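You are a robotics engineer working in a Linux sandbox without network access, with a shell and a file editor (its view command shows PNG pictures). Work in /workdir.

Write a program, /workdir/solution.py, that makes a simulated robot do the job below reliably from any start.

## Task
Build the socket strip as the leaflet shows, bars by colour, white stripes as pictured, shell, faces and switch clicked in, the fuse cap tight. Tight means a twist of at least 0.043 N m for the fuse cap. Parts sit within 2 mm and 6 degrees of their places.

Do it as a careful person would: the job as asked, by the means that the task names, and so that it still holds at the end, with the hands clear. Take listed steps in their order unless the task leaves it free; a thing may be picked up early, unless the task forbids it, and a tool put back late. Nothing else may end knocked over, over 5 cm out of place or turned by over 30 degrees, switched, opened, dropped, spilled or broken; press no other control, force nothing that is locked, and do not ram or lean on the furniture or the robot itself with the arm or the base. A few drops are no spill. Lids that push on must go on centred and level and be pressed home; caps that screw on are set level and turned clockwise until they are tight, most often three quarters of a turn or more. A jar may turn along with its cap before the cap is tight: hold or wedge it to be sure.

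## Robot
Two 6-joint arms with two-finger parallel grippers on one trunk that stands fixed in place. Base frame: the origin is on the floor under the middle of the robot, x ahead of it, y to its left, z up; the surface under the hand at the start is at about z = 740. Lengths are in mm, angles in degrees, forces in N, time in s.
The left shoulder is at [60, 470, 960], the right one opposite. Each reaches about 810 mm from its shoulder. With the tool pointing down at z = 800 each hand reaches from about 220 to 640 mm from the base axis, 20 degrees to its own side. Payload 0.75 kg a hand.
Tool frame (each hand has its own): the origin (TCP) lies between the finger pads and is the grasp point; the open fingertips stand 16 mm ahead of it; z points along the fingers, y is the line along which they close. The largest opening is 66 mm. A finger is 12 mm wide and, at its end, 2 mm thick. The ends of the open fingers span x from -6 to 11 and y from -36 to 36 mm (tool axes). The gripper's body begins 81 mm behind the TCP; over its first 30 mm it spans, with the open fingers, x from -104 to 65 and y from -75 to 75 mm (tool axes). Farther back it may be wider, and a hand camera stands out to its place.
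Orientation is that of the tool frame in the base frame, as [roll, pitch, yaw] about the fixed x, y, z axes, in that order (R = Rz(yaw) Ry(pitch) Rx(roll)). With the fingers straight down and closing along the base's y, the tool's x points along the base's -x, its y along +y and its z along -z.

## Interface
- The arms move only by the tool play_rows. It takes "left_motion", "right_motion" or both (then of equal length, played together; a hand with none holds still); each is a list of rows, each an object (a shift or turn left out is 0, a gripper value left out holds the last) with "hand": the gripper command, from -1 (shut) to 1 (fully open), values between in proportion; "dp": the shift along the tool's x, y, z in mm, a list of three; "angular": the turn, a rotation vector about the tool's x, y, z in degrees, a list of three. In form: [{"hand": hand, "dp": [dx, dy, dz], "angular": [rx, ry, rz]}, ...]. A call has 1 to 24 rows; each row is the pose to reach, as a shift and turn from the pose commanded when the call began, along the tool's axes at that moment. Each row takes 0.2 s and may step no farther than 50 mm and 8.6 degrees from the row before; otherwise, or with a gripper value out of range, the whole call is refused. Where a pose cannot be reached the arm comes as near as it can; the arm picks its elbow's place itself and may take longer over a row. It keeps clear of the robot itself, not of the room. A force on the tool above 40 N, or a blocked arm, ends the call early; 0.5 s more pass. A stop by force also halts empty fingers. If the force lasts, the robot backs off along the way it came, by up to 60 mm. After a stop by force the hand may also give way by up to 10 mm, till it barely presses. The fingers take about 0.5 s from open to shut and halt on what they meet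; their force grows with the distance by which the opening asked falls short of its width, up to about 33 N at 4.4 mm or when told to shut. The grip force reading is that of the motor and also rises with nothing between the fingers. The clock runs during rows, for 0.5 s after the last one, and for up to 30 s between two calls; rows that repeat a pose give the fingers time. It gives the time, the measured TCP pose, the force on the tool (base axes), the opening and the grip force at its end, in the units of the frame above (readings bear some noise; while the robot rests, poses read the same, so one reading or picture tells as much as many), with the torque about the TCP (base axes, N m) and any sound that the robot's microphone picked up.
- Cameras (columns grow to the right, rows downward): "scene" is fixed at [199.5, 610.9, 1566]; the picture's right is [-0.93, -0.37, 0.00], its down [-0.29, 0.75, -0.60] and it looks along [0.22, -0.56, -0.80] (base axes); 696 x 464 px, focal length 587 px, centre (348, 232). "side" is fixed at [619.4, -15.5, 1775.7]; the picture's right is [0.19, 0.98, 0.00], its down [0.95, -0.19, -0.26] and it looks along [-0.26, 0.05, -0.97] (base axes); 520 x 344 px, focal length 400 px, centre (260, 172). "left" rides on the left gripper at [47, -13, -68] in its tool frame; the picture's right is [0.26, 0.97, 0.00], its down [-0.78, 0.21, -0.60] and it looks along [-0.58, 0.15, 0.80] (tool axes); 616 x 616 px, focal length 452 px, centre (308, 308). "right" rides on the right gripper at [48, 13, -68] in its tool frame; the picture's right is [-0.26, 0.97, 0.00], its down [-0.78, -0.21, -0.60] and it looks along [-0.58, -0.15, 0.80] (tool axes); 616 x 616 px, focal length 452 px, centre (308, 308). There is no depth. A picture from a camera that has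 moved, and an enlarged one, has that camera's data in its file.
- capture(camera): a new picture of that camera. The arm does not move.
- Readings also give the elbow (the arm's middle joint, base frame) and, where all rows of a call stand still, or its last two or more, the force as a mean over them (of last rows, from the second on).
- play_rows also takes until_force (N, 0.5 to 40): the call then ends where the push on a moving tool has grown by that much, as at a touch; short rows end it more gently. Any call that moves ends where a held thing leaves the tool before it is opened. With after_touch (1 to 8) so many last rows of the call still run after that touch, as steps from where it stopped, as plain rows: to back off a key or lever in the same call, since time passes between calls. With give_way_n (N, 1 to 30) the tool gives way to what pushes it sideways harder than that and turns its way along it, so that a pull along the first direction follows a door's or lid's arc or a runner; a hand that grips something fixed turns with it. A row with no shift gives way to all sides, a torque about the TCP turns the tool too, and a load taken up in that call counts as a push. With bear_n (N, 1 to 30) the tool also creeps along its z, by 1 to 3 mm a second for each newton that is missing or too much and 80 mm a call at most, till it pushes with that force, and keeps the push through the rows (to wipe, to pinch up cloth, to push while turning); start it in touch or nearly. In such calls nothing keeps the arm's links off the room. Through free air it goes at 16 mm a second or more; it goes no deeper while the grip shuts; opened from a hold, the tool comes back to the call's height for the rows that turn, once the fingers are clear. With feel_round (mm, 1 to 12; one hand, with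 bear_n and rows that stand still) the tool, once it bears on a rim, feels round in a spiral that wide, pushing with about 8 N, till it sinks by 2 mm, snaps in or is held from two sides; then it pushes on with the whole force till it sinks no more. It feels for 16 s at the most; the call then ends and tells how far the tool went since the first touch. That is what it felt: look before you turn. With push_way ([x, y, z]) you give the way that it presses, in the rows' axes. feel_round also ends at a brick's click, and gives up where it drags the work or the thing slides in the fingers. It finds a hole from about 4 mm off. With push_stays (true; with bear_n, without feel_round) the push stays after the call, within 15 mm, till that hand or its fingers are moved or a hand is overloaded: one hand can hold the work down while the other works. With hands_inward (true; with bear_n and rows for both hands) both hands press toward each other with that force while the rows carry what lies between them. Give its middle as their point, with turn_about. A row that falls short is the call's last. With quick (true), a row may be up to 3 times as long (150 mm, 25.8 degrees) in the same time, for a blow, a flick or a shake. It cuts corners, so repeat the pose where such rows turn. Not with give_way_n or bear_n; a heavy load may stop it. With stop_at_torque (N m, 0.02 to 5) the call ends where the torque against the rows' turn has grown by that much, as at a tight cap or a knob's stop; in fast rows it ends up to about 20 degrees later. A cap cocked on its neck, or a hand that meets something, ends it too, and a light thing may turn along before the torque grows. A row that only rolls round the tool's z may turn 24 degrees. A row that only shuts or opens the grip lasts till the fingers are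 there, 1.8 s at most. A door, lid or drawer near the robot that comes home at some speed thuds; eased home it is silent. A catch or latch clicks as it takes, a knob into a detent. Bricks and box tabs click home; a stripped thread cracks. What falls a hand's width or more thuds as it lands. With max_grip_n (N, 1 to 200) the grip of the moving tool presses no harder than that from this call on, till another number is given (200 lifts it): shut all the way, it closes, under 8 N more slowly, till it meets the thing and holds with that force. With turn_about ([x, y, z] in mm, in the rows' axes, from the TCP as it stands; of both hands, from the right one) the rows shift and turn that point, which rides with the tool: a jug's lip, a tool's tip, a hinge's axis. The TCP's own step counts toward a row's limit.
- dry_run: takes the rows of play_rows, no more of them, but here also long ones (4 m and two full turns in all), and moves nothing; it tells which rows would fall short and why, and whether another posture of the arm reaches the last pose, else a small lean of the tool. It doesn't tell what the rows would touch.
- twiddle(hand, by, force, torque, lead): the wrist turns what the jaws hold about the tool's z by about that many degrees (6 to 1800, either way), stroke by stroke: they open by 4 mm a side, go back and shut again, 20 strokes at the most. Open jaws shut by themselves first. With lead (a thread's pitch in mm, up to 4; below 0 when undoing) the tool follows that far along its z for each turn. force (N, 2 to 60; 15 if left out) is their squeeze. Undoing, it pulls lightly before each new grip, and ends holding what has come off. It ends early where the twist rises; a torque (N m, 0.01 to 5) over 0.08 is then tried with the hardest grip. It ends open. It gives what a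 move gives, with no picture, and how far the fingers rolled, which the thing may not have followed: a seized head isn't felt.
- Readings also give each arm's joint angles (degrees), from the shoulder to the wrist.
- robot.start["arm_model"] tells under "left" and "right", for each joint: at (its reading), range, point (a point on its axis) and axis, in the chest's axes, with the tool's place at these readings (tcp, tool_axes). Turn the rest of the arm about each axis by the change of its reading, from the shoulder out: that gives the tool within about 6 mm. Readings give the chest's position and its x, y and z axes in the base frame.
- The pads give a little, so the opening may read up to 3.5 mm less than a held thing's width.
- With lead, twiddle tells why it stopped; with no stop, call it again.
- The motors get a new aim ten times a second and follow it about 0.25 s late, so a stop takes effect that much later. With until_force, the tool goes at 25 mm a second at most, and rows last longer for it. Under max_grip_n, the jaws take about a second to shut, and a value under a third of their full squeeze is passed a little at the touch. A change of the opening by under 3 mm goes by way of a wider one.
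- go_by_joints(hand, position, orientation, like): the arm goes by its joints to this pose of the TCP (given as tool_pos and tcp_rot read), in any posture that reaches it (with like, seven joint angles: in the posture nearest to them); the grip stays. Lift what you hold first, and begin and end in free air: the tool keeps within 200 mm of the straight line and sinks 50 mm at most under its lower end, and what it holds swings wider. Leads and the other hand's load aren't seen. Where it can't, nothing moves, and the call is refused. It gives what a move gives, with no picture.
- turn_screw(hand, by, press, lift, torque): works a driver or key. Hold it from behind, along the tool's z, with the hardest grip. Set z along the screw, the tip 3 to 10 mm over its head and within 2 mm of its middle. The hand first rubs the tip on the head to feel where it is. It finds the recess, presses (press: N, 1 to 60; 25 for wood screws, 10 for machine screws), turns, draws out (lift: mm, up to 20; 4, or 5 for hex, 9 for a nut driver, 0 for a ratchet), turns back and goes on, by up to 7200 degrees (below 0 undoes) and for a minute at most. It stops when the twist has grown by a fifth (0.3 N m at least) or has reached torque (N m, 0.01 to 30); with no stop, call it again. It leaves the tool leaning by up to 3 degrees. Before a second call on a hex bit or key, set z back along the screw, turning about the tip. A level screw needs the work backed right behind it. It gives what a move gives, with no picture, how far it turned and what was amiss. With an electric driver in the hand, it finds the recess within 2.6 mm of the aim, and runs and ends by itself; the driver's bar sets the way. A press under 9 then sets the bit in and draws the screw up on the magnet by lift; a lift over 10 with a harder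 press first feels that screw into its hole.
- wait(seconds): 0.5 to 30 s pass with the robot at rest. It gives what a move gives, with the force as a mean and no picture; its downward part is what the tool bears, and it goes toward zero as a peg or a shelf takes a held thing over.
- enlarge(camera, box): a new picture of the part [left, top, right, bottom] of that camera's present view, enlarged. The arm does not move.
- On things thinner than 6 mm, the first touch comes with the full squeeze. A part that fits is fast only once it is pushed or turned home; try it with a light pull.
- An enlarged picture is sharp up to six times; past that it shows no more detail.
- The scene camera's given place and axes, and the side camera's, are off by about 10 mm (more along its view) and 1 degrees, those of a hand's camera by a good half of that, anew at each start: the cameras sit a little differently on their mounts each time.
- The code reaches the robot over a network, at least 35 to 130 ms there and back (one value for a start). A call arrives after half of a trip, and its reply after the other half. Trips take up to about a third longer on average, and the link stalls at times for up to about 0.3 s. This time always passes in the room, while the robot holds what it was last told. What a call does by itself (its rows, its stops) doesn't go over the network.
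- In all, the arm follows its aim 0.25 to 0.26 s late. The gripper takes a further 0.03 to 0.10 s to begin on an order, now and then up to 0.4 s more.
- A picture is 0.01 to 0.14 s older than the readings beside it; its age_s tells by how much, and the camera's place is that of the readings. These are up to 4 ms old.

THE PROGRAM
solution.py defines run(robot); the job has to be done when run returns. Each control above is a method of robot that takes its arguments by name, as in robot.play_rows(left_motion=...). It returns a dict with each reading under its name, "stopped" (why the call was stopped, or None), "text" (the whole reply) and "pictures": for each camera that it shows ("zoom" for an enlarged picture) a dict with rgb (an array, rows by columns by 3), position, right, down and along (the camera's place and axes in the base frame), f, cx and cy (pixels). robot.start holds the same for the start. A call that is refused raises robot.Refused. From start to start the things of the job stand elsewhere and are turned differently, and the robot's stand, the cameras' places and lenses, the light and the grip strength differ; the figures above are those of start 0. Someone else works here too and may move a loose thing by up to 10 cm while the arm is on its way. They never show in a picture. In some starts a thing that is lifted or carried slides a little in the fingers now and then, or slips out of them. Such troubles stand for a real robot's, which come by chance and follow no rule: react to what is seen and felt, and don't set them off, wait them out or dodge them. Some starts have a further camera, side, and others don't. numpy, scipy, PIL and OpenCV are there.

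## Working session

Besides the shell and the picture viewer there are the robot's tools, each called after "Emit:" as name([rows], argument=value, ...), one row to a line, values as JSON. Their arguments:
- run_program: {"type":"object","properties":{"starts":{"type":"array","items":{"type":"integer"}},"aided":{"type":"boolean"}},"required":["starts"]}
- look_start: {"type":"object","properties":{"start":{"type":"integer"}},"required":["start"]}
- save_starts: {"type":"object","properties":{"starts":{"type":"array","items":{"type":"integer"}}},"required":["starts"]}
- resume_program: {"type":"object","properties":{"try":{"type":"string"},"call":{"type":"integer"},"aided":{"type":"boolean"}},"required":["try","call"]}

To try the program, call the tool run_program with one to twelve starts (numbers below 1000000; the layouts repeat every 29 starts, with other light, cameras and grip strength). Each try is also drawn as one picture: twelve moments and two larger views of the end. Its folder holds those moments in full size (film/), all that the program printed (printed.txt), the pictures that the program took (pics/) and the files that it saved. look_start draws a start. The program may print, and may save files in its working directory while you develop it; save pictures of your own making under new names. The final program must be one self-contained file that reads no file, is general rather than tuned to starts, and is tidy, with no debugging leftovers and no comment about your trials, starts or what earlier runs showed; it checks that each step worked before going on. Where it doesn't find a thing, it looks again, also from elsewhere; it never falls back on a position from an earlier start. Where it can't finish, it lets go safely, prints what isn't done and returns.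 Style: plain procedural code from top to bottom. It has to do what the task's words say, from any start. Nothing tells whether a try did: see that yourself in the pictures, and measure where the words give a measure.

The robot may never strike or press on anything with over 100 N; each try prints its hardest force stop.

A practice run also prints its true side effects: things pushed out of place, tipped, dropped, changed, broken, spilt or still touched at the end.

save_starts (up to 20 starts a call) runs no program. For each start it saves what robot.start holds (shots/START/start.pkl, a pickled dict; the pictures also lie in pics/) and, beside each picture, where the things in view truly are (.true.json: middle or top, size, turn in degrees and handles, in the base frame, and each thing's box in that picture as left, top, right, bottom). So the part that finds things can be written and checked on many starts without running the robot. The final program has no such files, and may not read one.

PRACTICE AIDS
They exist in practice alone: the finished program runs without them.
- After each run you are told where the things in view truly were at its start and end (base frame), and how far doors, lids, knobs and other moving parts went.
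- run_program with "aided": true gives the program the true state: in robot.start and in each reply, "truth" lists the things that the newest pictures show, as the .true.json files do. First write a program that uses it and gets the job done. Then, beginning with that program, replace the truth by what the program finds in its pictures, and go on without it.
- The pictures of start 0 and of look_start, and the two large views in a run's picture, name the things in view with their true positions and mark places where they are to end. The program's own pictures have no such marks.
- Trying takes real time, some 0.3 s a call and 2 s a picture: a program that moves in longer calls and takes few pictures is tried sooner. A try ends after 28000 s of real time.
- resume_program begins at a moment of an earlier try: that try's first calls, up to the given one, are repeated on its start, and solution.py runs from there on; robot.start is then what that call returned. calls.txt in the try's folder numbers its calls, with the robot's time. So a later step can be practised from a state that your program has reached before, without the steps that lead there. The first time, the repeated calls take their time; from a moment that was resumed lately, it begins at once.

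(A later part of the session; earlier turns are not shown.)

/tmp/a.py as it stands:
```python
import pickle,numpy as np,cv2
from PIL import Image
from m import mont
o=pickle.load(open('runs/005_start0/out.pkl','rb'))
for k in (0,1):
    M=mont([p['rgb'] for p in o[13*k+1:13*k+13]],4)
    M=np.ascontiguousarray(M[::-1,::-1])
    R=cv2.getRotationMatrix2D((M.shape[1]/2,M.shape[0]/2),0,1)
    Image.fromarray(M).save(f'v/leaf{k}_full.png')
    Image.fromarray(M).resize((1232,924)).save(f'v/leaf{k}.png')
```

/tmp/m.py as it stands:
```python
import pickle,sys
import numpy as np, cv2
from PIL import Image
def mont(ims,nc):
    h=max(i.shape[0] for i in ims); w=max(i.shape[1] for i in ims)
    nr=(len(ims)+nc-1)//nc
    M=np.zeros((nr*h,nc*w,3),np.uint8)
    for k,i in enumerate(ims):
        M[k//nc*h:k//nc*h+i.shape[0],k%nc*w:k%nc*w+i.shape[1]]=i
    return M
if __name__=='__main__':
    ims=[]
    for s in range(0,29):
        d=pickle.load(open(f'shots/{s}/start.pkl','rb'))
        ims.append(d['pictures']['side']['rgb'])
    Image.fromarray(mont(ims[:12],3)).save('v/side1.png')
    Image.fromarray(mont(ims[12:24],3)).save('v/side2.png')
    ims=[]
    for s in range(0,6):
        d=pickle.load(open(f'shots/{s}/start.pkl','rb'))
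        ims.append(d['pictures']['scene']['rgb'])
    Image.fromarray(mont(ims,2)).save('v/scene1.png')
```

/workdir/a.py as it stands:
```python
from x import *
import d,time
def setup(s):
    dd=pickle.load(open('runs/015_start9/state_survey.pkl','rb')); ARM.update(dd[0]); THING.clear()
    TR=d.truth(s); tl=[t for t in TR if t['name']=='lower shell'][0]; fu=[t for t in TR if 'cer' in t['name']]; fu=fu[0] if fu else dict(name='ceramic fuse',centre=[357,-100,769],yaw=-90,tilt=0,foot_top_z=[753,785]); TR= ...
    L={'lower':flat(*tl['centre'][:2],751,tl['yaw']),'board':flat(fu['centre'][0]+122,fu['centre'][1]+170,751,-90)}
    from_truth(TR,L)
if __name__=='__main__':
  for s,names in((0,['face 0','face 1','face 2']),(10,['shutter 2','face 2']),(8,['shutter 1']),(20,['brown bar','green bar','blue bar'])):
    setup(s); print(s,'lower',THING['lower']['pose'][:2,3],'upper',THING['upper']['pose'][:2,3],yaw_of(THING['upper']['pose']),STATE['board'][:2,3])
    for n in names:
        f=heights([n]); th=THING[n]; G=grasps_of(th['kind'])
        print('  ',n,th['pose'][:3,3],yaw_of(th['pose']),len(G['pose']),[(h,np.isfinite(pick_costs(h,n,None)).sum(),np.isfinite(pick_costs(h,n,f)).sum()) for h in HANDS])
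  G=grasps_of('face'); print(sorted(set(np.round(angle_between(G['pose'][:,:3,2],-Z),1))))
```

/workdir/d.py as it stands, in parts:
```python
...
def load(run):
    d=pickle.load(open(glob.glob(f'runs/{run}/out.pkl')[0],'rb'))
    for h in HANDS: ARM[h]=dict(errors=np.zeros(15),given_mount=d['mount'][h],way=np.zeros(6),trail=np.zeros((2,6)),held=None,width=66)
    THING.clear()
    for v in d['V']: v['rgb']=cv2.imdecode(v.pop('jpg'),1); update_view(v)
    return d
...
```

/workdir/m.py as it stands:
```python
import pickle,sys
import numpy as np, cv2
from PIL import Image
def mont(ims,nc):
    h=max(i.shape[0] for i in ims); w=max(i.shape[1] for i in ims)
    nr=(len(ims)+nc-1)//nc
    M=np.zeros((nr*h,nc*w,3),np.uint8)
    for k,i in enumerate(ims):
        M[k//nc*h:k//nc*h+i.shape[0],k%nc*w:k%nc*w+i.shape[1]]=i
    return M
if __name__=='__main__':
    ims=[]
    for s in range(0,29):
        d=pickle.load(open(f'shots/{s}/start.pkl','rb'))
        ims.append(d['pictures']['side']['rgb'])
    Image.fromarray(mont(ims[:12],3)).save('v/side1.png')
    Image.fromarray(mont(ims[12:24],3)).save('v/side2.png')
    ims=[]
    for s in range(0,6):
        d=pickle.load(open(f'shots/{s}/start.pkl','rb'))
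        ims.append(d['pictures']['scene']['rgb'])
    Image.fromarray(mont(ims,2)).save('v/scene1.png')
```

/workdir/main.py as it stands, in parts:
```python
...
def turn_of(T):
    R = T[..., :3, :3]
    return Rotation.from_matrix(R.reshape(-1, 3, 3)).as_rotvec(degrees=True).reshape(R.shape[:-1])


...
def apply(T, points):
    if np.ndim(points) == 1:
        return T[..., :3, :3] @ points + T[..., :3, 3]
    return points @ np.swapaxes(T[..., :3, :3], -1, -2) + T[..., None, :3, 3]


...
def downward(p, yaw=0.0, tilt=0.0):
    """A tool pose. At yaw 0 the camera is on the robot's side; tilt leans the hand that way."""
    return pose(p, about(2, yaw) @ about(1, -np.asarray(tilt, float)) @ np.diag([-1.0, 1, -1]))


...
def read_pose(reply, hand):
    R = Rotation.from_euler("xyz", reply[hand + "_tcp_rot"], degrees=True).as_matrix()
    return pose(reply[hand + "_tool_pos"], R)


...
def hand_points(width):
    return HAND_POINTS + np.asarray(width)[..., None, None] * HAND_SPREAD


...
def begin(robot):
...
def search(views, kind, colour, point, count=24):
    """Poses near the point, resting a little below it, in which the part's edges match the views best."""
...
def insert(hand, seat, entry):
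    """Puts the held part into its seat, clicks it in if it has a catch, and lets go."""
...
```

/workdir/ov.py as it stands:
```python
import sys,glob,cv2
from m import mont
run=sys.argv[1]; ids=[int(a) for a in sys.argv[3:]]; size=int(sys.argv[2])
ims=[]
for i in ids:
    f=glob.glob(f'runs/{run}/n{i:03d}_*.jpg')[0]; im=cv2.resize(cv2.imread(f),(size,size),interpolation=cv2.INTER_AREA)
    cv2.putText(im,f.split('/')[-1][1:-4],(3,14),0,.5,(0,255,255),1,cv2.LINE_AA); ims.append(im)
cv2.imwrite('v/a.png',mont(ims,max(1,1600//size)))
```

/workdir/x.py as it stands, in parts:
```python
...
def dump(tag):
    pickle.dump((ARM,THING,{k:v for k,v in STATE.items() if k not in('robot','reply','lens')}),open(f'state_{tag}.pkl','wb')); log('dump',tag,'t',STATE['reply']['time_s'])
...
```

View /workdir/v/a.png

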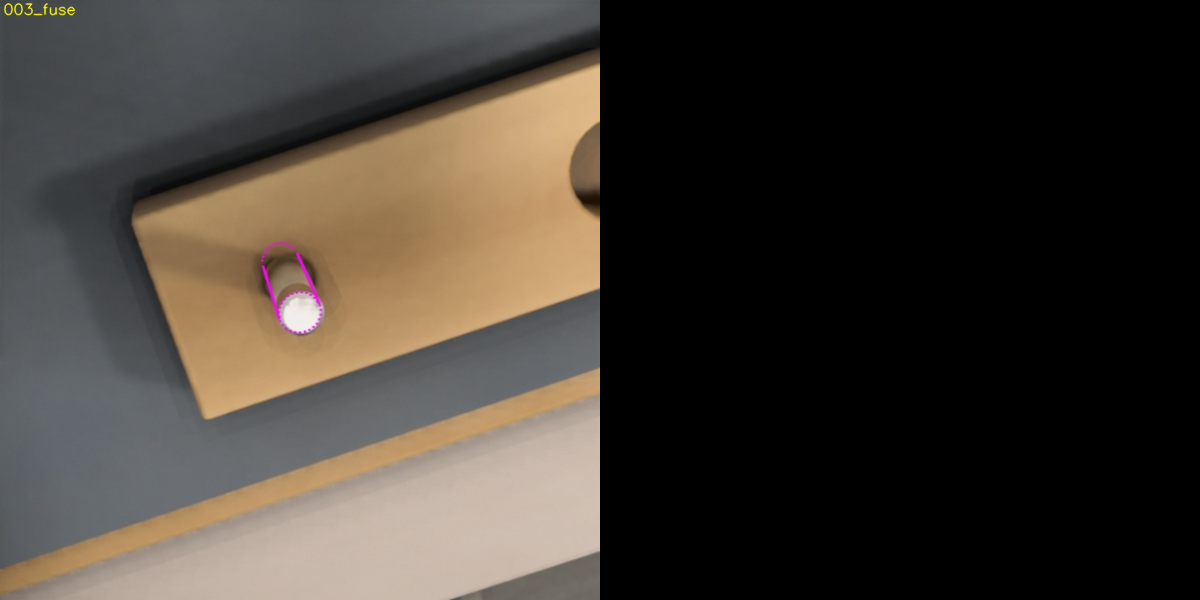

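```bash
cd /workdir; grep -h "meet the robot\|robot's body" runs/*/log.txt | cut -c1-260 | sort | uniq -c | sort -rn | head -12; grep -n "inlet direct" runs/034_start35/log.txt; awk '/inlet direct/{f=1} f{print} /dump inlet/{exit}' runs/034_start35/log.txt | cut -c1-170 | head -90
```

```text
      4       * left hand out of reach, approached as far as the arm can: row 4 (row 4: the arm would meet the robot's body; short by 4.0 mm and 0.0 degrees)
      3       * left hand out of reach, approached as far as the arm can: row 5 (row 5: the arm would meet the robot's body; short by 4.0 mm and 0.0 degrees)
      3       * left hand out of reach, approached as far as the arm can: row 4 (row 4: the arm would meet the robot's body; short by 5.0 mm and 0.0 degrees)
      2       * left hand out of reach, approached as far as the arm can: row 2 (row 2: the arm would meet the robot's body; short by 5.0 mm and 0.0 degrees)
      2       * left hand out of reach, approached as far as the arm can: row 1 (row 1: the arm would meet the robot's body; short by 5.0 mm and 7.0 degrees)
      1       * stopped in row 3 (left hand): the force on the tool passed its limit at 46 N (the readings are from after the stop) (hand on the robot's body); the commanded pose is now the measured one
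      1       * left hand out of reach, approached as far as the arm can: row 9 (row 9: the arm would meet the robot's body; short by 5.0 mm and 0.0 degrees)
      1       * left hand out of reach, approached as far as the arm can: row 9 (row 9: the arm would meet the robot's body; short by 4.0 mm and 0.0 degrees)
      1       * left hand out of reach, approached as far as the arm can: row 9 (row 9: the arm would meet the robot's body; short by 3.0 mm and 0.0 degrees)
      1       * left hand out of reach, approached as far as the arm can: row 8 (row 8: the arm would meet the robot's body; short by 5.0 mm and 0.0 degrees)
      1       * left hand out of reach, approached as far as the arm can: row 8 (row 8: the arm would meet the robot's body; short by 4.0 mm and 0.0 degrees)
      1       * left hand out of reach, approached as far as the arm can: row 7 (row 7: the arm would meet the robot's body; short by 6.0 mm and 1.0 degrees)
142:inlet direct left inf t 608.5
160:inlet direct left inf t 876.3
173:inlet direct left 6.4 t 952.7
184:inlet direct left inf t 1052.8
194:inlet direct left 14.4 t 1126.3
221:inlet direct left 14.8 t 1315.6
235:inlet direct left 16.9 t 1406.2
243:inlet direct left 0.0 t 1455.7
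inlet direct left inf t 608.5
carry inlet left 6.5 [350. 140. 751.] 120.0 tilt 0.0
      * left hand out of reach, approached as far as the arm can: row 4 (row 4: the arm would meet the robot's body; short by 9.0 mm and 0.0 degrees)
  [61] take_hold inlet 0.60 [0.3 0.2 0.1] [-0.3  0.  -0.5] sd [0.1 0.1 0.5]
      * left hand out of reach, approached as far as the arm can: row 1 (row 1: the arm would meet the robot's body; short by 12.0 mm and 1.0 degrees)
      * left hand out of reach, approached as far as the arm can: row 7 (row 7: the arm would meet the robot's body; short by 4.0 mm and 0.0 degrees)
   at grasp [ 68.1  27.9 -57.1]
      * left hand out of reach, approached as far as the arm can: row 3 (row 3: the arm would meet the robot's body; short by 5.0 mm and 0.0 degrees)
   at grasp [ 72.   23.2 -60.1]
      * left hand out of reach, approached as far as the arm can: row 4 (row 4: the arm would meet the robot's body; short by 5.0 mm and 0.0 degrees)
   at grasp [ 71.5  25.4 -60.1]
      * left hand out of reach, approached as far as the arm can: row 4 (row 4: the arm would meet the robot's body; short by 4.0 mm and 0.0 degrees)
   at grasp [ 71.   27.5 -59.8]
      * left hand out of reach, approached as far as the arm can: row 5 (row 5: the arm would meet the robot's body; short by 4.0 mm and 0.0 degrees)
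   at grasp [ 68.8  29.1 -60.3]
Trying again: the fingers do not get round the inlet
examine inlet 0.29 [286.9 250.2 755.9] tilt 90.0 95.0
  [62] find_parts inlet 0.29 [0. 0. 0.] [-0. -0.  0.] sd [1. 1. 1.]
inlet direct left inf t 876.3
carry inlet left 8.3 [356.3 150.2 766.7] 148.0 tilt 90.0
  [63] take_hold inlet 0.49 [0.  0.  0.2] [-0.3 -0.3  0.4] sd [0.1 0.  0.2]
      * stopped in row 9 (left hand): the force on the tool passed its limit at 49 N (the readings are from after the stop); the commanded pose is now the measured one
      * stopped in row 9 (left hand): the force on the tool passed its limit at 48 N (the readings are from after the stop); the commanded pose is now the measured one
   at grasp [ -4.8 -11.4 -17.3]
   at grasp [-2.  -2.1 -0.5]
   closed 20.9 22.0 [ 2.3 -2.4  0.6]
  [64] pick inlet 0.16 [ 0.1 -3.2  0.9] [-0.4  0.7 -0.8] sd [1. 1. 1.]
   in hand 0.16 0.14 change 1.1 [ 0.1 -0.1  0.9] [0.  0.9 0. ]
  [65] set_down inlet 0.14 [ 0.3 -0.8 -1.3] [-0.9  0.5 -0.3] sd [1. 1. 1.]
examine inlet 0.22 [353.6 142.7 766.8] tilt 90.0 149.0
  [66] find_parts inlet 0.22 [0. 0. 0.] [-0. -0.  0.] sd [1. 1. 1.]
inlet direct left 6.4 t 952.7
  [67] take_hold inlet 0.45 [-0.3  0.6 -0.2] [-0.6  0.   0.3] sd [0.1 0.2 0.1]
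   at grasp [-11.6  -8.9 -16.7]
   at grasp [0.4 2.9 1.5]
   closed 21.0 22.0 [-1.1  2.1 -2.5]
  [68] pick inlet 0.14 [-2.2  0.3 -1.1] [-2.4  1.2 -0.8] sd [1. 1. 1.]
Trying again: the inlet slipped from the fingers
examine inlet -0.06 [422.3 166.7 789. ] tilt 65.0 151.0
examine inlet -0.04 [424.7 116.2 790. ] tilt 45.0 -179.0
examine inlet 0.46 [626.5 174.6 761.4] tilt 90.0 -129.0
  [69] find_parts inlet 0.46 [0. 0. 0.] [ 0. -0.  0.] sd [1. 1. 1.]
inlet direct left inf t 1052.8
carry inlet left 9.6 [361.6 143.1 762. ] 56.0 tilt 90.0
  [70] take_hold inlet 0.43 [-0.2  0.  -0.3] [-0.5  0.1 -0.4] sd [0.1 0.  0.2]
   at grasp [ 1.4 -0.   0.4]
   closed 32.8 34.0 [-1.6  0.9 -1. ]
  [71] pick inlet 0.41 [-0.5  0.5 -0.5] [0.4 1.4 0.5] sd [1. 1. 1.]
   in hand 0.41 0.5 change 0.2 [0.1 0.  0. ] [-0.  -0.2 -0.2]
  [72] set_down inlet 0.50 [ 0.6 -0.  -0.3] [-0.2  0.1  0.2] sd [1. 1. 1.]
examine inlet 0.48 [351.2 139.3 762. ] tilt 90.0 62.0
  [73] find_parts inlet 0.48 [0. 0. 0.] [ 0.  0. -0.] sd [1. 1. 1.]
inlet direct left 14.4 t 1126.3
carry inlet left 5.5 [350. 140. 751.] 0.0 tilt 0.0
      * left hand out of reach, approached as far as the arm can: row 14 (row 14: the arm would meet the robot's body; short by 11.0 mm and 0.0 degrees)
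  [74] take_hold inlet 0.46 [-0.  -0.  -0.1] [-0.1 -0.2 -0. ] sd [0.1 0.  0.3]
      * left hand out of reach, approached as far as the arm can: row 1 (row 1: the arm would meet the robot's body; short by 5.0 mm and 1.0 degrees)
      * left hand out of reach, approached as far as the arm can: row 7 (row 7: the arm would meet the robot's body; short by 6.0 mm and 1.0 degrees)
      * left hand out of reach, approached as far as the arm can: row 9 (row 9: the arm would meet the robot's body; short by 5.0 mm and 0.0 degrees)
      * left hand out of reach, approached as far as the arm can: row 9 (row 9: the arm would meet the robot's body; short by 4.0 mm and 0.0 degrees)
      * left hand out of reach, approached as far as the arm can: row 18 (row 18: the arm would meet the robot's body; short by 5.0 mm and 0.0 degrees)
      * left hand out of reach, approached as far as the arm can: row 2 (row 2: the arm would meet the robot's body; short by 5.0 mm and 0.0 degrees)
   at grasp [ 40.   15.  -44.4]
      * left hand out of reach, approached as far as the arm can: row 19 (row 19: the arm would meet the robot's body; short by 3.0 mm and 0.0 degrees)
      * left hand out of reach, approached as far as the arm can: row 1 (row 1: the arm would meet the robot's body; short by 3.0 mm and 0.0 degrees)
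   at grasp [ 41.7  20.8 -45.3]
      * left hand out of reach, approached as far as the arm can: row 4 (row 4: the arm would meet the robot's body; short by 5.0 mm and 0.0 degrees)
   at grasp [ 45.7  20.8 -43.7]
      * left hand out of reach, approached as far as the arm can: row 10 (row 10: the arm would meet the robot's body; short by 4.0 mm and 0.0 degrees)
      * left hand out of reach, approached as far as the arm can: row 20 (row 20: the arm would meet the robot's body; short by 3.0 mm and 0.0 degrees)
      * left hand out of reach, approached as far as the arm can: row 2 (row 2: the arm would meet the robot's body; short by 5.0 mm and 0.0 degrees)
      * left hand out of reach, approached as far as the arm can: row 4 (row 4: the arm would meet the robot's body; short by 3.0 mm and 0.0 degrees)
   at grasp [ 45.2  24.5 -45.1]
      * left hand out of reach, approached as far as the arm can: row 5 (row 5: the arm would meet the robot's body; short by 4.0 mm and 0.0 degrees)
      * left hand out of reach, approached as far as the arm can: row 4 (row 4: the arm would meet the robot's body; short by 6.0 mm and 1.0 degrees)
   at grasp [ 45.5  24.2 -43.5]
Trying again: the fingers do not get round the inlet
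examine inlet 0.45 [351.2 139.3 762.3] tilt 90.0 -90.0
  [75] find_parts inlet 0.45 [0. 0. 0.] [ 0.  0. -0.] sd [1. 1. 1.]
inlet direct left 14.8 t 1315.6
carry inlet left 5.5 [350. 140. 751.] 0.0 tilt 0.0
  [76] take_hold inlet 0.32 [ 3.7  1.6 -0.1] [ 0.  -0.4  0. ] sd [0.2 0.1 0.1]
   at grasp [ 0.5 -0.5 -0.1]
   closed 32.7 34.0 [ 0.1 -0.8 -0.6]
  [77] pick inlet 0.14 [ 0.3 -0.9 -0.7] [-0.  -0.9  0.2] sd [1. 1. 1.]
   in hand 0.14 0.23 change 3.3 [-2.5  0.1  1.8] [-0.1  2.1  0.1]
  [78] set_down inlet 0.23 [ 0.3 -0.4 -2.7] [-0.3 -2.3 -0.2] sd [1. 1. 1.]
      * stopped in row 3 (left hand): the force on the tool passed its limit at 46 N (the readings are from after the stop) (hand on the robot's body); the commanded pose
Trying again: the left arm was stopped on its way down
   in hand 0.14 0.31 change 1.5 [-1.1 -0.  -1. ] [-0.1  1.4 -0. ]
```

View /workdir/start0/pics/000_scene.png

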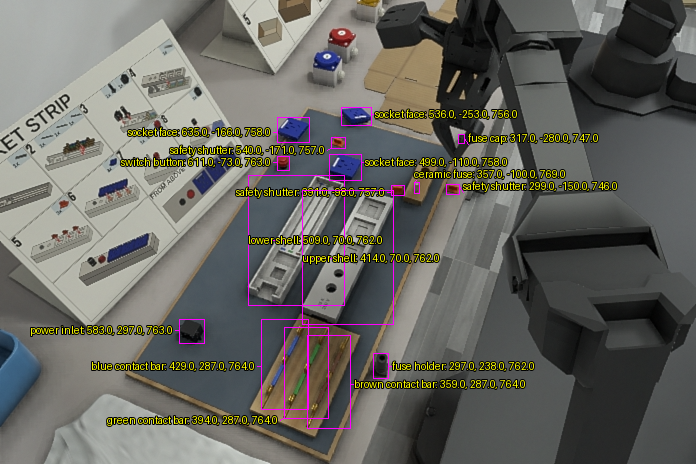

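```bash
cd /workdir; cat > solution.py <<'E'
import sys; sys.path.insert(0,'/workdir')
from x import *
def run(robot):
    begin(robot); out=[]
    hand='left'; T0=read_pose(robot.start,hand); back=inv(T0)
    for y in (0,140,300,450):
      for z in (765,850,940):
        for yaw,tilt in ((0,45),(180,-45),(0,20),(0,0),(180,0),(90,0),(0,70),(180,-70)):
            if yaw==180: yaw=165
            poses=[downward([450,y,1000],yaw/2,tilt/2),downward([450,y,z],yaw,tilt)]+[downward([x,y,z],yaw,tilt) for x in np.arange(440,109,-15)[:22]]
            rows=[{'dp':(back@T)[:3,3].tolist(),'angular':turn_of(back@T).tolist()} for T in poses]
            try: t=robot.dry_run(left_motion=rows)['text']
            except Exception as e: t='ERR '+str(e)
            out.append((y,z,yaw,tilt,poses,t))
    pickle.dump(out,open('probe.pkl','wb'))
E
```

```text
(no output)
```

Emit:
run_program(starts=[0])

```text
start 0: the program ran to its end; ended at 6 s after 96 calls; force stops 0; side effects: none; picture: runs/035_start0/film.png
truly, at the start (base frame, mm): lower shell middle [509.0, 70.0, 762.0], turned -90.0 degrees; brown contact bar middle [359.0, 287.0, 764.0], turned -90.0 degrees; green contact bar middle [394.0, 287.0, 764.0], turned -90.0 degrees; blue contact bar middle [429.0, 287.0, 764.0], turned -90.0 degrees; power inlet middle [583.0, 297.0, 763.0], turned -90.0 degrees; fuse holder middle [297.0, 238.0, 762.0], turned -165.0 degrees; ceramic fuse middle [357.0, -100.0, 769.0], turned -90.0 degrees; safety shutter middle [540.0, -171.0, 757.0], turned -3.0 degrees; safety shutter middle [391.0, -98.0, 757.0], turned -166.0 degrees; safety shutter middle [299.0, -150.0, 746.0], turned 5.0 degrees; upper shell middle [414.0, 70.0, 762.0], turned -90.0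 degrees; switch button middle [611.0, -73.0, 763.0], turned -140.0 degrees; fuse cap middle [317.0, -280.0, 747.0], turned -151.0 degrees; socket face middle [499.0, -110.0, 758.0], turned -90.0 degrees; socket face middle [536.0, -253.0, 756.0], turned 47.0 degrees; socket face middle [635.0, -166.0, 758.0], turned -95.0 degrees
truly, at the end (base frame, mm): lower shell middle [509.0, 70.0, 762.0], turned -90.0 degrees; brown contact bar middle [359.0, 287.0, 764.0], turned -90.0 degrees; green contact bar middle [394.0, 287.0, 764.0], turned -90.0 degrees; blue contact bar middle [429.0, 287.0, 764.0], turned -90.0 degrees; power inlet middle [583.0, 297.0, 763.0], turned -90.0 degrees; fuse holder middle [297.0, 238.0, 762.0], turned -165.0 degrees; ceramic fuse middle [357.0, -100.0, 769.0], turned -90.0 degrees; safety shutter middle [540.0, -171.0, 757.0], turned -3.0 degrees; safety shutter middle [391.0, -98.0, 757.0], turned -166.0 degrees; safety shutter middle [299.0, -150.0, 746.0], turned 5.0 degrees; upper shell middle [414.0, 70.0, 762.0], turned -90.0 degrees; switch button middle [611.0, -73.0, 763.0], turned -140.0 degrees; fuse cap middle [317.0, -280.0, 747.0], turned -151.0 degrees; socket face middle [499.0, -110.0, 758.0], turned -90.0 degrees; socket face middle [536.0, -253.0, 756.0], turned 47.0 degrees; socket face middle [635.0, -166.0, 758.0], turned -95.0 degrees
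```

```bash
cd /workdir; cat > t1.py <<'E'
from x import *
import re
out=pickle.load(open('runs/035_start0/probe.pkl','rb'))
print(out[0][-1][:700])
for y,z,yaw,tilt,poses,t in out:
    m=re.search(r"row (\d+): the arm would meet the robot's body; short by ([\d.]+)",t)
    first=re.search(r"row (\d+): ([^;]*);",t)
    if m:
        k=int(m.group(1))-1; T=poses[k]; P=apply(T,hand_points(66)); w=apply(T,-199.7*Z)
        print(y,z,yaw,tilt,'row',k+1,'x',T[0,3],'short',m.group(2),'wrist',w,'hull minx',P[P[:,0].argmin()], '' if first.group(1)==m.group(1) else 'first:'+first.group(1)+first.group(2)[:20])
E
python t1.py
```

```text
left hand would fall short: row 1, 14, 15, 16, 17, 18, 19, 20, 21, 22, 23, 24 (row 1: the arm is stretched; short by 11.0 mm and 1.0 degrees; no clear posture reaches the last pose from here)
0 765 0 70 row 7 x 380.0 short 7.0 wrist [192.3   0.  833.3] hull minx [148.2 -36.  815.3] 
0 765 165 -70 row 8 x 365.0 short 12.0 wrist [183.7  48.6 833.3] hull minx [131.8  25.2 815.3] 
0 850 0 70 row 15 x 260.0 short 18.0 wrist [ 72.3   0.  918.3] hull minx [ 28.2 -36.  900.3] 
140 765 0 45 row 14 x 275.0 short 4.0 wrist [133.8 140.  906.2] hull minx [ 86.2 104.  908.5] 
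140 765 0 20 row 15 x 260.0 short 5.0 wrist [191.7 140.  952.7] hull minx [149.6 104.  974.9] 
140 765 0 0 row 19 x 200.0 short 4.0 wrist [200.  140.  964.7] hull minx [134. 113. 827.] 
140 765 90 0 row 17 x 230.0 short 6.0 wrist [230.  140.  964.7] hull minx [154. 168. 845.] 
140 765 0 70 row 7 x 380.0 short 4.0 wrist [192.3 140.  833.3] hull minx [148.2 104.  815.3] 
140 850 0 70 row 14 x 275.0 short 4.0 wrist [ 87.3 140.  918.3] hull minx [ 43.2 104.  900.3] 
300 765 0 20 row 15 x 260.0 short 5.0 wrist [191.7 300.  952.7] hull minx [149.6 264.  974.9] 
300 765 0 0 row 20 x 185.0 short 18.0 wrist [185.  300.  964.7] hull minx [119. 273. 827.] 
300 765 90 0 row 17 x 230.0 short 6.0 wrist [230.  300.  964.7] hull minx [154. 328. 845.] 
300 850 0 45 row 22 x 155.0 short 16.0 wrist [ 13.8 300.  991.2] hull minx [-33.8 264.  993.5] 
300 850 0 20 row 21 x 170.0 short 8.0 wrist [ 101.7  300.  1037.7] hull minx [  59.6  264.  1059.9] 
300 850 0 0 row 21 x 170.0 short 12.0 wrist [ 170.   300.  1049.7] hull minx [104. 273. 912.] 
300 850 90 0 row 22 x 155.0 short 15.0 wrist [ 155.   300.  1049.7] hull minx [ 79. 328. 930.] 
450 765 165 -45 row 11 x 320.0 short 17.0 wrist [183.6 486.5 906.2] hull minx [128.3 464.1 908.5] 
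450 765 0 0 row 18 x 215.0 short 16.0 wrist [215.  450.  964.7] hull minx [149. 423. 827.] 
450 765 165 0 row 15 x 260.0 short 15.0 wrist [260.  450.  964.7] hull minx [151.8 452.1 863. ] 
450 765 90 0 row 17 x 230.0 short 12.0 wrist [230.  450.  964.7] hull minx [154. 478. 845.] 
450 765 165 -70 row 8 x 365.0 short 16.0 wrist [183.7 498.6 833.3] hull minx [131.8 475.2 815.3] 
450 850 165 -45 row 11 x 320.0 short 7.0 wrist [183.6 486.5 991.2] hull minx [128.3 464.1 993.5] 
450 850 0 20 row 17 x 230.0 short 6.0 wrist [ 161.7  450.  1037.7] hull minx [ 119.6  414.  1059.9] 
450 850 0 0 row 21 x 170.0 short 17.0 wrist [ 170.   450.  1049.7] hull minx [104. 423. 912.] 
450 850 165 0 row 18 x 215.0 short 4.0 wrist [ 215.   450.  1049.7] hull minx [106.8 452.1 948. ] 
450 850 90 0 row 19 x 200.0 short 18.0 wrist [ 200.   450.  1049.7] hull minx [124. 478. 930.] 
450 850 165 -70 row 10 x 335.0 short 15.0 wrist [153.7 498.6 918.3] hull minx [101.8 475.2 900.3] 
450 940 0 45 row 19 x 200.0 short 9.0 wrist [  58.8  450.  1081.2] hull minx [  11.2  414.  1083.5] 
450 940 165 -45 row 14 x 275.0 short 7.0 wrist [ 138.6  486.5 1081.2] hull minx [  83.3  464.1 1083.5] 
450 940 0 20 row 23 x 140.0 short 16.0 wrist [  71.7  450.  1127.7] hull minx [  29.6  414.  1149.9] 
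450 940 0 0 row 24 x 125.0 short 11.0 wrist [ 125.   450.  1139.7] hull minx [  59.  423. 1002.] 
450 940 90 0 row 22 x 155.0 short 6.0 wrist [ 155.   450.  1139.7] hull minx [  79.  478. 1020.] 
450 940 165 -70 row 12 x 305.0 short 8.0 wrist [ 123.7  498.6 1008.3] hull minx [ 71.8 475.2 990.3] 
```

```bash
cd /workdir; sed -n '1,3p' runs/034_start35/calls.txt | cut -c1-400; grep -n "robot's body" runs/034_start35/calls.txt | sed -n '3p;12p;22p;30p' | cut -c1-500; grep -n "hand on the" runs/034_start35/calls.txt | cut -c1-600; cat d.py | head -40; cat plan.py
```

```text
1 2.3 s play_rows
2 4.1 s play_rows
3 4.1 s capture
from main import *
import main, pickle, glob, json, time
from m import mont
from PIL import Image
np.set_printoptions(precision=2,suppress=True,linewidth=170)
def load(run):
    d=pickle.load(open(glob.glob(f'runs/{run}/out.pkl')[0],'rb'))
    for h in HANDS: ARM[h]=dict(errors=np.zeros(15),given_mount=d['mount'][h],way=np.zeros(6),trail=np.zeros((2,6)),held=None,width=66)
    THING.clear()
    for v in d['V']: v['rgb']=cv2.imdecode(v.pop('jpg'),1); update_view(v)
    return d
def draw(view,model,T,im=None,col=(255,0,255),screens=()):
    im=view['rgb'].copy() if im is None else im
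    for u in edges_in_view(view,MODEL[model] if isinstance(model,str) else model,T,screens)[1]: cv2.circle(im,(int(u[0]*8),int(u[1]*8)),5,col,-1,cv2.LINE_AA,3)
    return im
def show(ims,nc,name='a',scale=1):
    M=mont(ims,nc)
    if scale!=1: M=cv2.resize(M,None,fx=scale,fy=scale,interpolation=cv2.INTER_AREA)
    Image.fromarray(M).save(f'v/{name}.png')
def truth(s):
    th={}
    for f in glob.glob(f'shots/{s%29}/pics/*.true.json'):
        for t in json.load(open(f))['things']: th[(t['name'],tuple(t['centre']))]=t
    return list(th.values())
def setup(run):
    d=load(run)
    for h in HANDS: ARM[h]['errors']=d['errors'][h]
    for v in d['V']: update_view(v)
    STATE['board']=d['L']['board']
    for k in('lower','upper'): THING[k]=dict(kind=k,pose=d['L'][k])
    d['S']=[v for v in d['V'] if v['name']=='survey']; balance_white(d['S'])
    tl=[t for t in d['truth'] if t['name']=='lower shell'][0]; d['W']=d['L']['lower']@inv(flat(*tl['centre'][:2],751,tl['yaw']))
    return d
RUNS=['011_start6','011_start19']+[f'012_start{s}' for s in(1,4,5,7,8,9,10,12,13,16,20,27)]
def state(run,tag):
    a,t,s=pickle.load(open(f'runs/{run}/state_{tag}.pkl','rb')); ARM.update(a); THING.clear(); THING.update(t); STATE.update(s)
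def pic(run,name,hand,width=None):
    j=json.load(open(f'runs/{run}/pics/{name}.json')); j['rgb']=cv2.imread(f'runs/{run}/pics/{name}.png')[...,::-1].copy()
    if width is not None: ARM[hand]['width']=width
    return make_view(hand,j)
from x import *
import a,d,time,sys
def sim(s,verbose=True):
    a.setup(s); STATE['reply']={'time_s':0}; STATE['mishaps']=0; out=[]; t=time.time()
    for k in('shutter','face'):
        THING[k+' 3']=THING.pop(k+' 0')
    for n,th in THING.items():
        if th.get('tilt',0)>3 and th['kind'] in('face','shutter','inlet','holder','cap','switch'):
            T=th['pose']; b=(T[:2,3]-STATE['board'][:2,3])@STATE['board'][:2,:2]; k=np.argmax(abs(b)-[319,164]); outw=STATE['board'][:3,k]*np.sign(b[k])
            T=nudged(T,np.r_[0,0,0,np.cross(Z,outw)*th['tilt']],middle_of(n)); hull=apply(T,hull_of(th['kind']))
            on=(abs(apply(inv(STATE['board']),hull)[:,:2])<[319,164]).all(1); th['pose']=moved(T,-Z*(hull[:,2]-np.where(on,751,740)).min())
    def carry(name,plan): set_pose(name,plan['place']); out.append(f"<{name[:3]} {plan['hand'][0]} {plan['cost']:.0f} t{angle_between(plan['place'][2,:3],Z):.0f}>"); tip(name)
    def tip(name):
        T=THING[name]['pose']
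        if name!='lower' and angle_between(T[2,:3],Z)<50: THING[name]['pose']=flat(*T[:2,3],751,yaw_of(T))
    cur=[0]
    def pick(name,hand,j): cur[0]=name,hand,j
    def insert(hand,seat,entry):
        name,_,j=cur[0]; g=grasps_of(THING[name]['kind'])['pose'][j]; out.append(f"{name[:2]}{hand[0].upper()}{last[0]:.0f}"); STATE['clicks']=1; THING[name]['tight']=True
    last=[0]; dp=main.__dict__.setdefault('_dp',main.direct_plan)
    def direct(name,seat): p=dp(name,seat); last[0]=p['cost']; return p
    main.carry,main.pick,main.insert,main.direct_plan,main.looks_seated,main.say=carry,pick,insert,direct,lambda *a:True,lambda *a:None
    for steps in(INNER_STEPS,OUTER_STEPS):
        main.place_strip(steps)
        for name,(seat,entry) in steps.items():
            try: main.put_in(name,seat,entry)
            except Trouble as e: out.append('FAIL:'+name); main.mark_seated(name,seat)
    builtins.print(s,' '.join(o for o in out if o[-1] not in '012' or o[-2].isdigit() or o[0]=='F'),round(time.time()-t),flush=True)
if __name__=='__main__':
    for s in map(int,sys.argv[1:]): sim(s)
```

```bash
cd /workdir; python ov.py 034_start35 400 61 62 63 64 66 67 68 70 71 76 77 78; awk '/dump inlet/{f=1} f{print}' runs/034_start35/log.txt | grep -n -B12 -A6 -E "pop|do not get round|not where|does not go" | cut -c1-150 | grep -v "peck\| on \[" | head -90
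```

```text
55-      * heard: snap
56-   press 8 [508.3 206.5 793.4] [-1.7  0.2 10.9]
57-dump upper t 1613.9
58-strip plan -11.796217272577968
59-carry lower left -11.8 [400.  55. 751.] -74.0 tilt 0.0
60-  [120] take_hold lower 0.72 [ 0.2  0.4 -0.1] [ 0.2  0.2 -0.2] sd [0.1 0.1 0.1]
61-   at grasp [ 1.2 -0.6  1.4]
62:      * heard: pop
63-   closed 55.7 56.0 [-0.5  1.2 -1.5]
64-  [121] pick lower 0.58 [-0.4 -0.3  0. ] [-0.1  0.2  0. ] sd [1. 1. 1.]
65-   in hand 0.58 0.57 change 0.1 [0. 0. 0.] [-0.1  0.   0. ]
66-  [122] set_down lower 0.57 [ 0.   0.2 -0.2] [ 0.  -0.2 -0. ] sd [1. 1. 1.]
67-  [123] sees_strip lower 0.69 [ 0.1 -0.2  0.3] [-0.   0.1 -0. ] sd [0.1 0.1 0.1]
68-NEG shutter 1
--
78-   at grasp [  7.    5.6 -17. ]
79-      * left hand out of reach, approached as far as the arm can: row 4 (row 4: the arm would meet the robot's body; short by 4.0 mm and 0.0 degree
80-   at grasp [  2.6  10.2 -15.9]
81-      * left hand out of reach, approached as far as the arm can: row 4 (row 4: the arm would meet the robot's body; short by 4.0 mm and 0.0 degree
82-      * left hand out of reach, approached as far as the arm can: row 8 (row 8: the arm would meet the robot's body; short by 5.0 mm and 0.0 degree
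83-   at grasp [  2.5  10.1 -13.5]
84-      * left hand out of reach, approached as far as the arm can: row 5 (row 5: the arm would meet the robot's body; short by 4.0 mm and 0.0 degree
85-      * left hand out of reach, approached as far as the arm can: row 8 (row 8: the arm would meet the robot's body; short by 4.0 mm and 0.0 degree
86-   at grasp [  3.5  10.7 -14.7]
87-      * left hand out of reach, approached as far as the arm can: row 3 (row 3: the arm would meet the robot's body; short by 4.0 mm and 0.0 degree
88-      * left hand out of reach, approached as far as the arm can: row 9 (row 9: the arm would meet the robot's body; short by 3.0 mm and 0.0 degree
89-   at grasp [  4.1   9.  -16.3]
90:Trying again: the fingers do not get round the shutter 1
91-      * left hand out of reach, approached as far as the arm can: row 1 (row 1: the arm is stretched; short by 18.0 mm and 0.0 degrees)
92-examine shutter 0.59 [ 314.8 -127.7  753. ] tilt 34.0 53.0
93-  [129] find_parts shutter 1 0.59 [0. 0. 0.] [ 0. -0.  0.] sd [1. 1. 1.]
94-shutter 1 direct left 3.2 t 1758.6
95-  [130] take_hold shutter 1 0.43 [ 0.1  1.2 -0.4] [-0.2  0.  -0.6] sd [0.2 0.1 0.4]
96-   at grasp [0.  2.9 3.8]
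--
116-  [140] insert shutter 2 0.45 [0.4 0.4 1.2] [-1.9 -0.6 -0.1] sd [1. 1. 1.]
117-  [141] sees_strip lower 0.61 [-0.4 -0.1  0.1] [-0. -0.  0.] sd [0.4 0.2 0.5]
118-      * heard: snap
120-  [142] sees_strip lower 0.52 [ 0.2  0.4 -0.7] [ 0.3 -0.1 -0.1] sd [0.1 0.1 0.3]
121-  [143] sees_strip lower 0.64 [-0.2 -0.3 -0.2] [-0.  -0.   0.1] sd [0.1 0.1 0.3]
122-  [144] <genexpr> shutter 2 0.71 [0.6 0.6 0.4] [ 0.2 -0.9 -0.3] sd [1. 1. 1.]
123-  [145] <genexpr> shutter 2 0.71 [0.6 0.6 0.4] [ 0.2 -0.9 -0.3] sd [1. 1. 1.]
124-   gap [71. 63. 70. 54. 63. 68. 60. 57.] 0.5
125-dump shutter 2 t 1865.5
126-shutter 3 direct right 0.0 t 1865.5
127-  [146] take_hold shutter 3 0.00 [ 0.3 -0.   0. ] [ 0. -0. -0.] sd [1.4 1.3 5.8]
128:Trying again: the shutter 3 is not where it was
129-examine shutter 0.59 [ 311.2 -419.6  746.8] tilt 0.0 60.0
130-  [147] find_parts shutter 3 0.59 [0. 0. 0.] [ 0. -0.  0.] sd [1. 1. 1.]
131-shutter 3 direct right 0.0 t 1893.4
132-  [148] take_hold shutter 3 0.43 [-0.7 -0.2  0.1] [0.2 0.2 0.3] sd [0.2 0.1 0.6]
133-   at grasp [ 0.1  0.3 -0.7]
134-   closed 3.7 5.0 [-0.2 -0.1  0.2]
--
284-   in hand 0.17 0.3 change 0.5 [ 0.4 -0.   0.1] [ 0.  -0.6 -0. ]
285-  [206] insert switch 0.30 [ 0.1 -0.3 -1.1] [ 0.4 -0.  -0.1] sd [1. 1. 1.]
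286-  [207] sees_strip lower 0.71 [ 0.  -0.   0.1] [ 0. -0.  0.] sd [0.3 0.7 0.6]
295:Trying again: the switch does not go in
296-   in hand 0.17 0.3 change 0.9 [ 0.7 -0.   0.2] [ 0.1 -0.9 -0.1]
297-  [208] set_down switch 0.30 [ 0.1 -0.1 -0.9] [ 0.4 -0.9  0. ] sd [1. 1. 1.]
298-examine switch 0.67 [617.3   0.1 762.1] tilt 0.0 120.0
299-  [209] find_parts switch 0.67 [0. 0. 0.] [-0. -0. -0.] sd [1. 1. 1.]
300-switch direct right 5.8 t 2369.2
301-  [210] take_hold switch 0.38 [-0.2 -0.7 -0.5] [-0.4  0.3  0. ] sd [0.3 0.2 0.3]
--
349-   in hand 0.36 0.32 change 0.9 [ 0.5 -0.   0.5] [-0.4  0.4  0.4]
350-  [220] insert switch 0.32 [ 0.1 -0.3 -1.6] [-0.7  0.4  0. ] sd [1. 1. 1.]
351-  [221] sees_strip lower 0.72 [-0.1 -0.6 -0.1] [-0.1 -0.  -0. ] sd [0.2 0.7 0.6]
360:Trying again: the switch does not go in
361-   in hand 0.36 0.3 change 1.2 [ 0.7 -0.2  0.7] [-0.5  0.5  0.5]
362-  [222] set_down switch 0.30 [-0.1 -0.1 -1.1] [ 0.   0.7 -0. ] sd [1. 1. 1.]
363-examine switch 0.67 [614.5  -2.6 761.9] tilt 0.0 -120.0
364-  [223] find_parts switch 0.67 [0. 0. 0.] [-0. -0. -0.] sd [1. 1. 1.]
365-switch direct right 5.6 t 2570.8
366-  [224] take_hold switch 0.36 [-0.6 -0.5 -0.5] [-0.2  0.3  0. ] sd [0.3 0.2 0.3]
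--
418-   press 20 [384.9  90.4 809.1] [ 2.5  1.5 28.6]
419-   in hand 0.33 0.4 change 0.7 [0.4 0.1 0.2] [ 0.2 -1.2 -0.1]
420-  [234] insert switch 0.40 [ 0.1 -0.2 -0.8] [1.1 0.1 0. ] sd [1. 1. 1.]
421-  [235] sees_strip lower 0.78 [-0.7 -1.8 -0.1] [-0.   0.   0.4] sd [0.3 0.5 0.5]
425-   press 8 [384.7  90.2 809.3] [-2.1 -2.2 14.5]
426-   swung [384.8  90.3 809.3] [-1.8 -0.9 12.5]
427-   press 14 [384.9  90.2 809.2] [-1.6 -2.  20. ]
428-   swung [384.9  90.5 809.2] [-1.3 -1.8 20. ]
429-   press 20 [384.9  90.4 809.1] [ 1.3  0.4 25.5]
430:Trying again: the switch does not go in
431-   in hand 0.33 0.4 change 1.0 [0.5 0.1 0.2] [ 0.1 -2.4 -0.1]
432-  [236] set_down switch 0.40 [ 0.   0.1 -0.8] [ 1.4 -1.9 -0.1] sd [1. 1. 1.]
433-examine switch 0.7 [613.3  -4.1 762. ] tilt 0.0 0.0
434-  [237] find_parts switch 0.70 [0. 0. 0.] [-0.  0. -0.] sd [1. 1. 1.]
```

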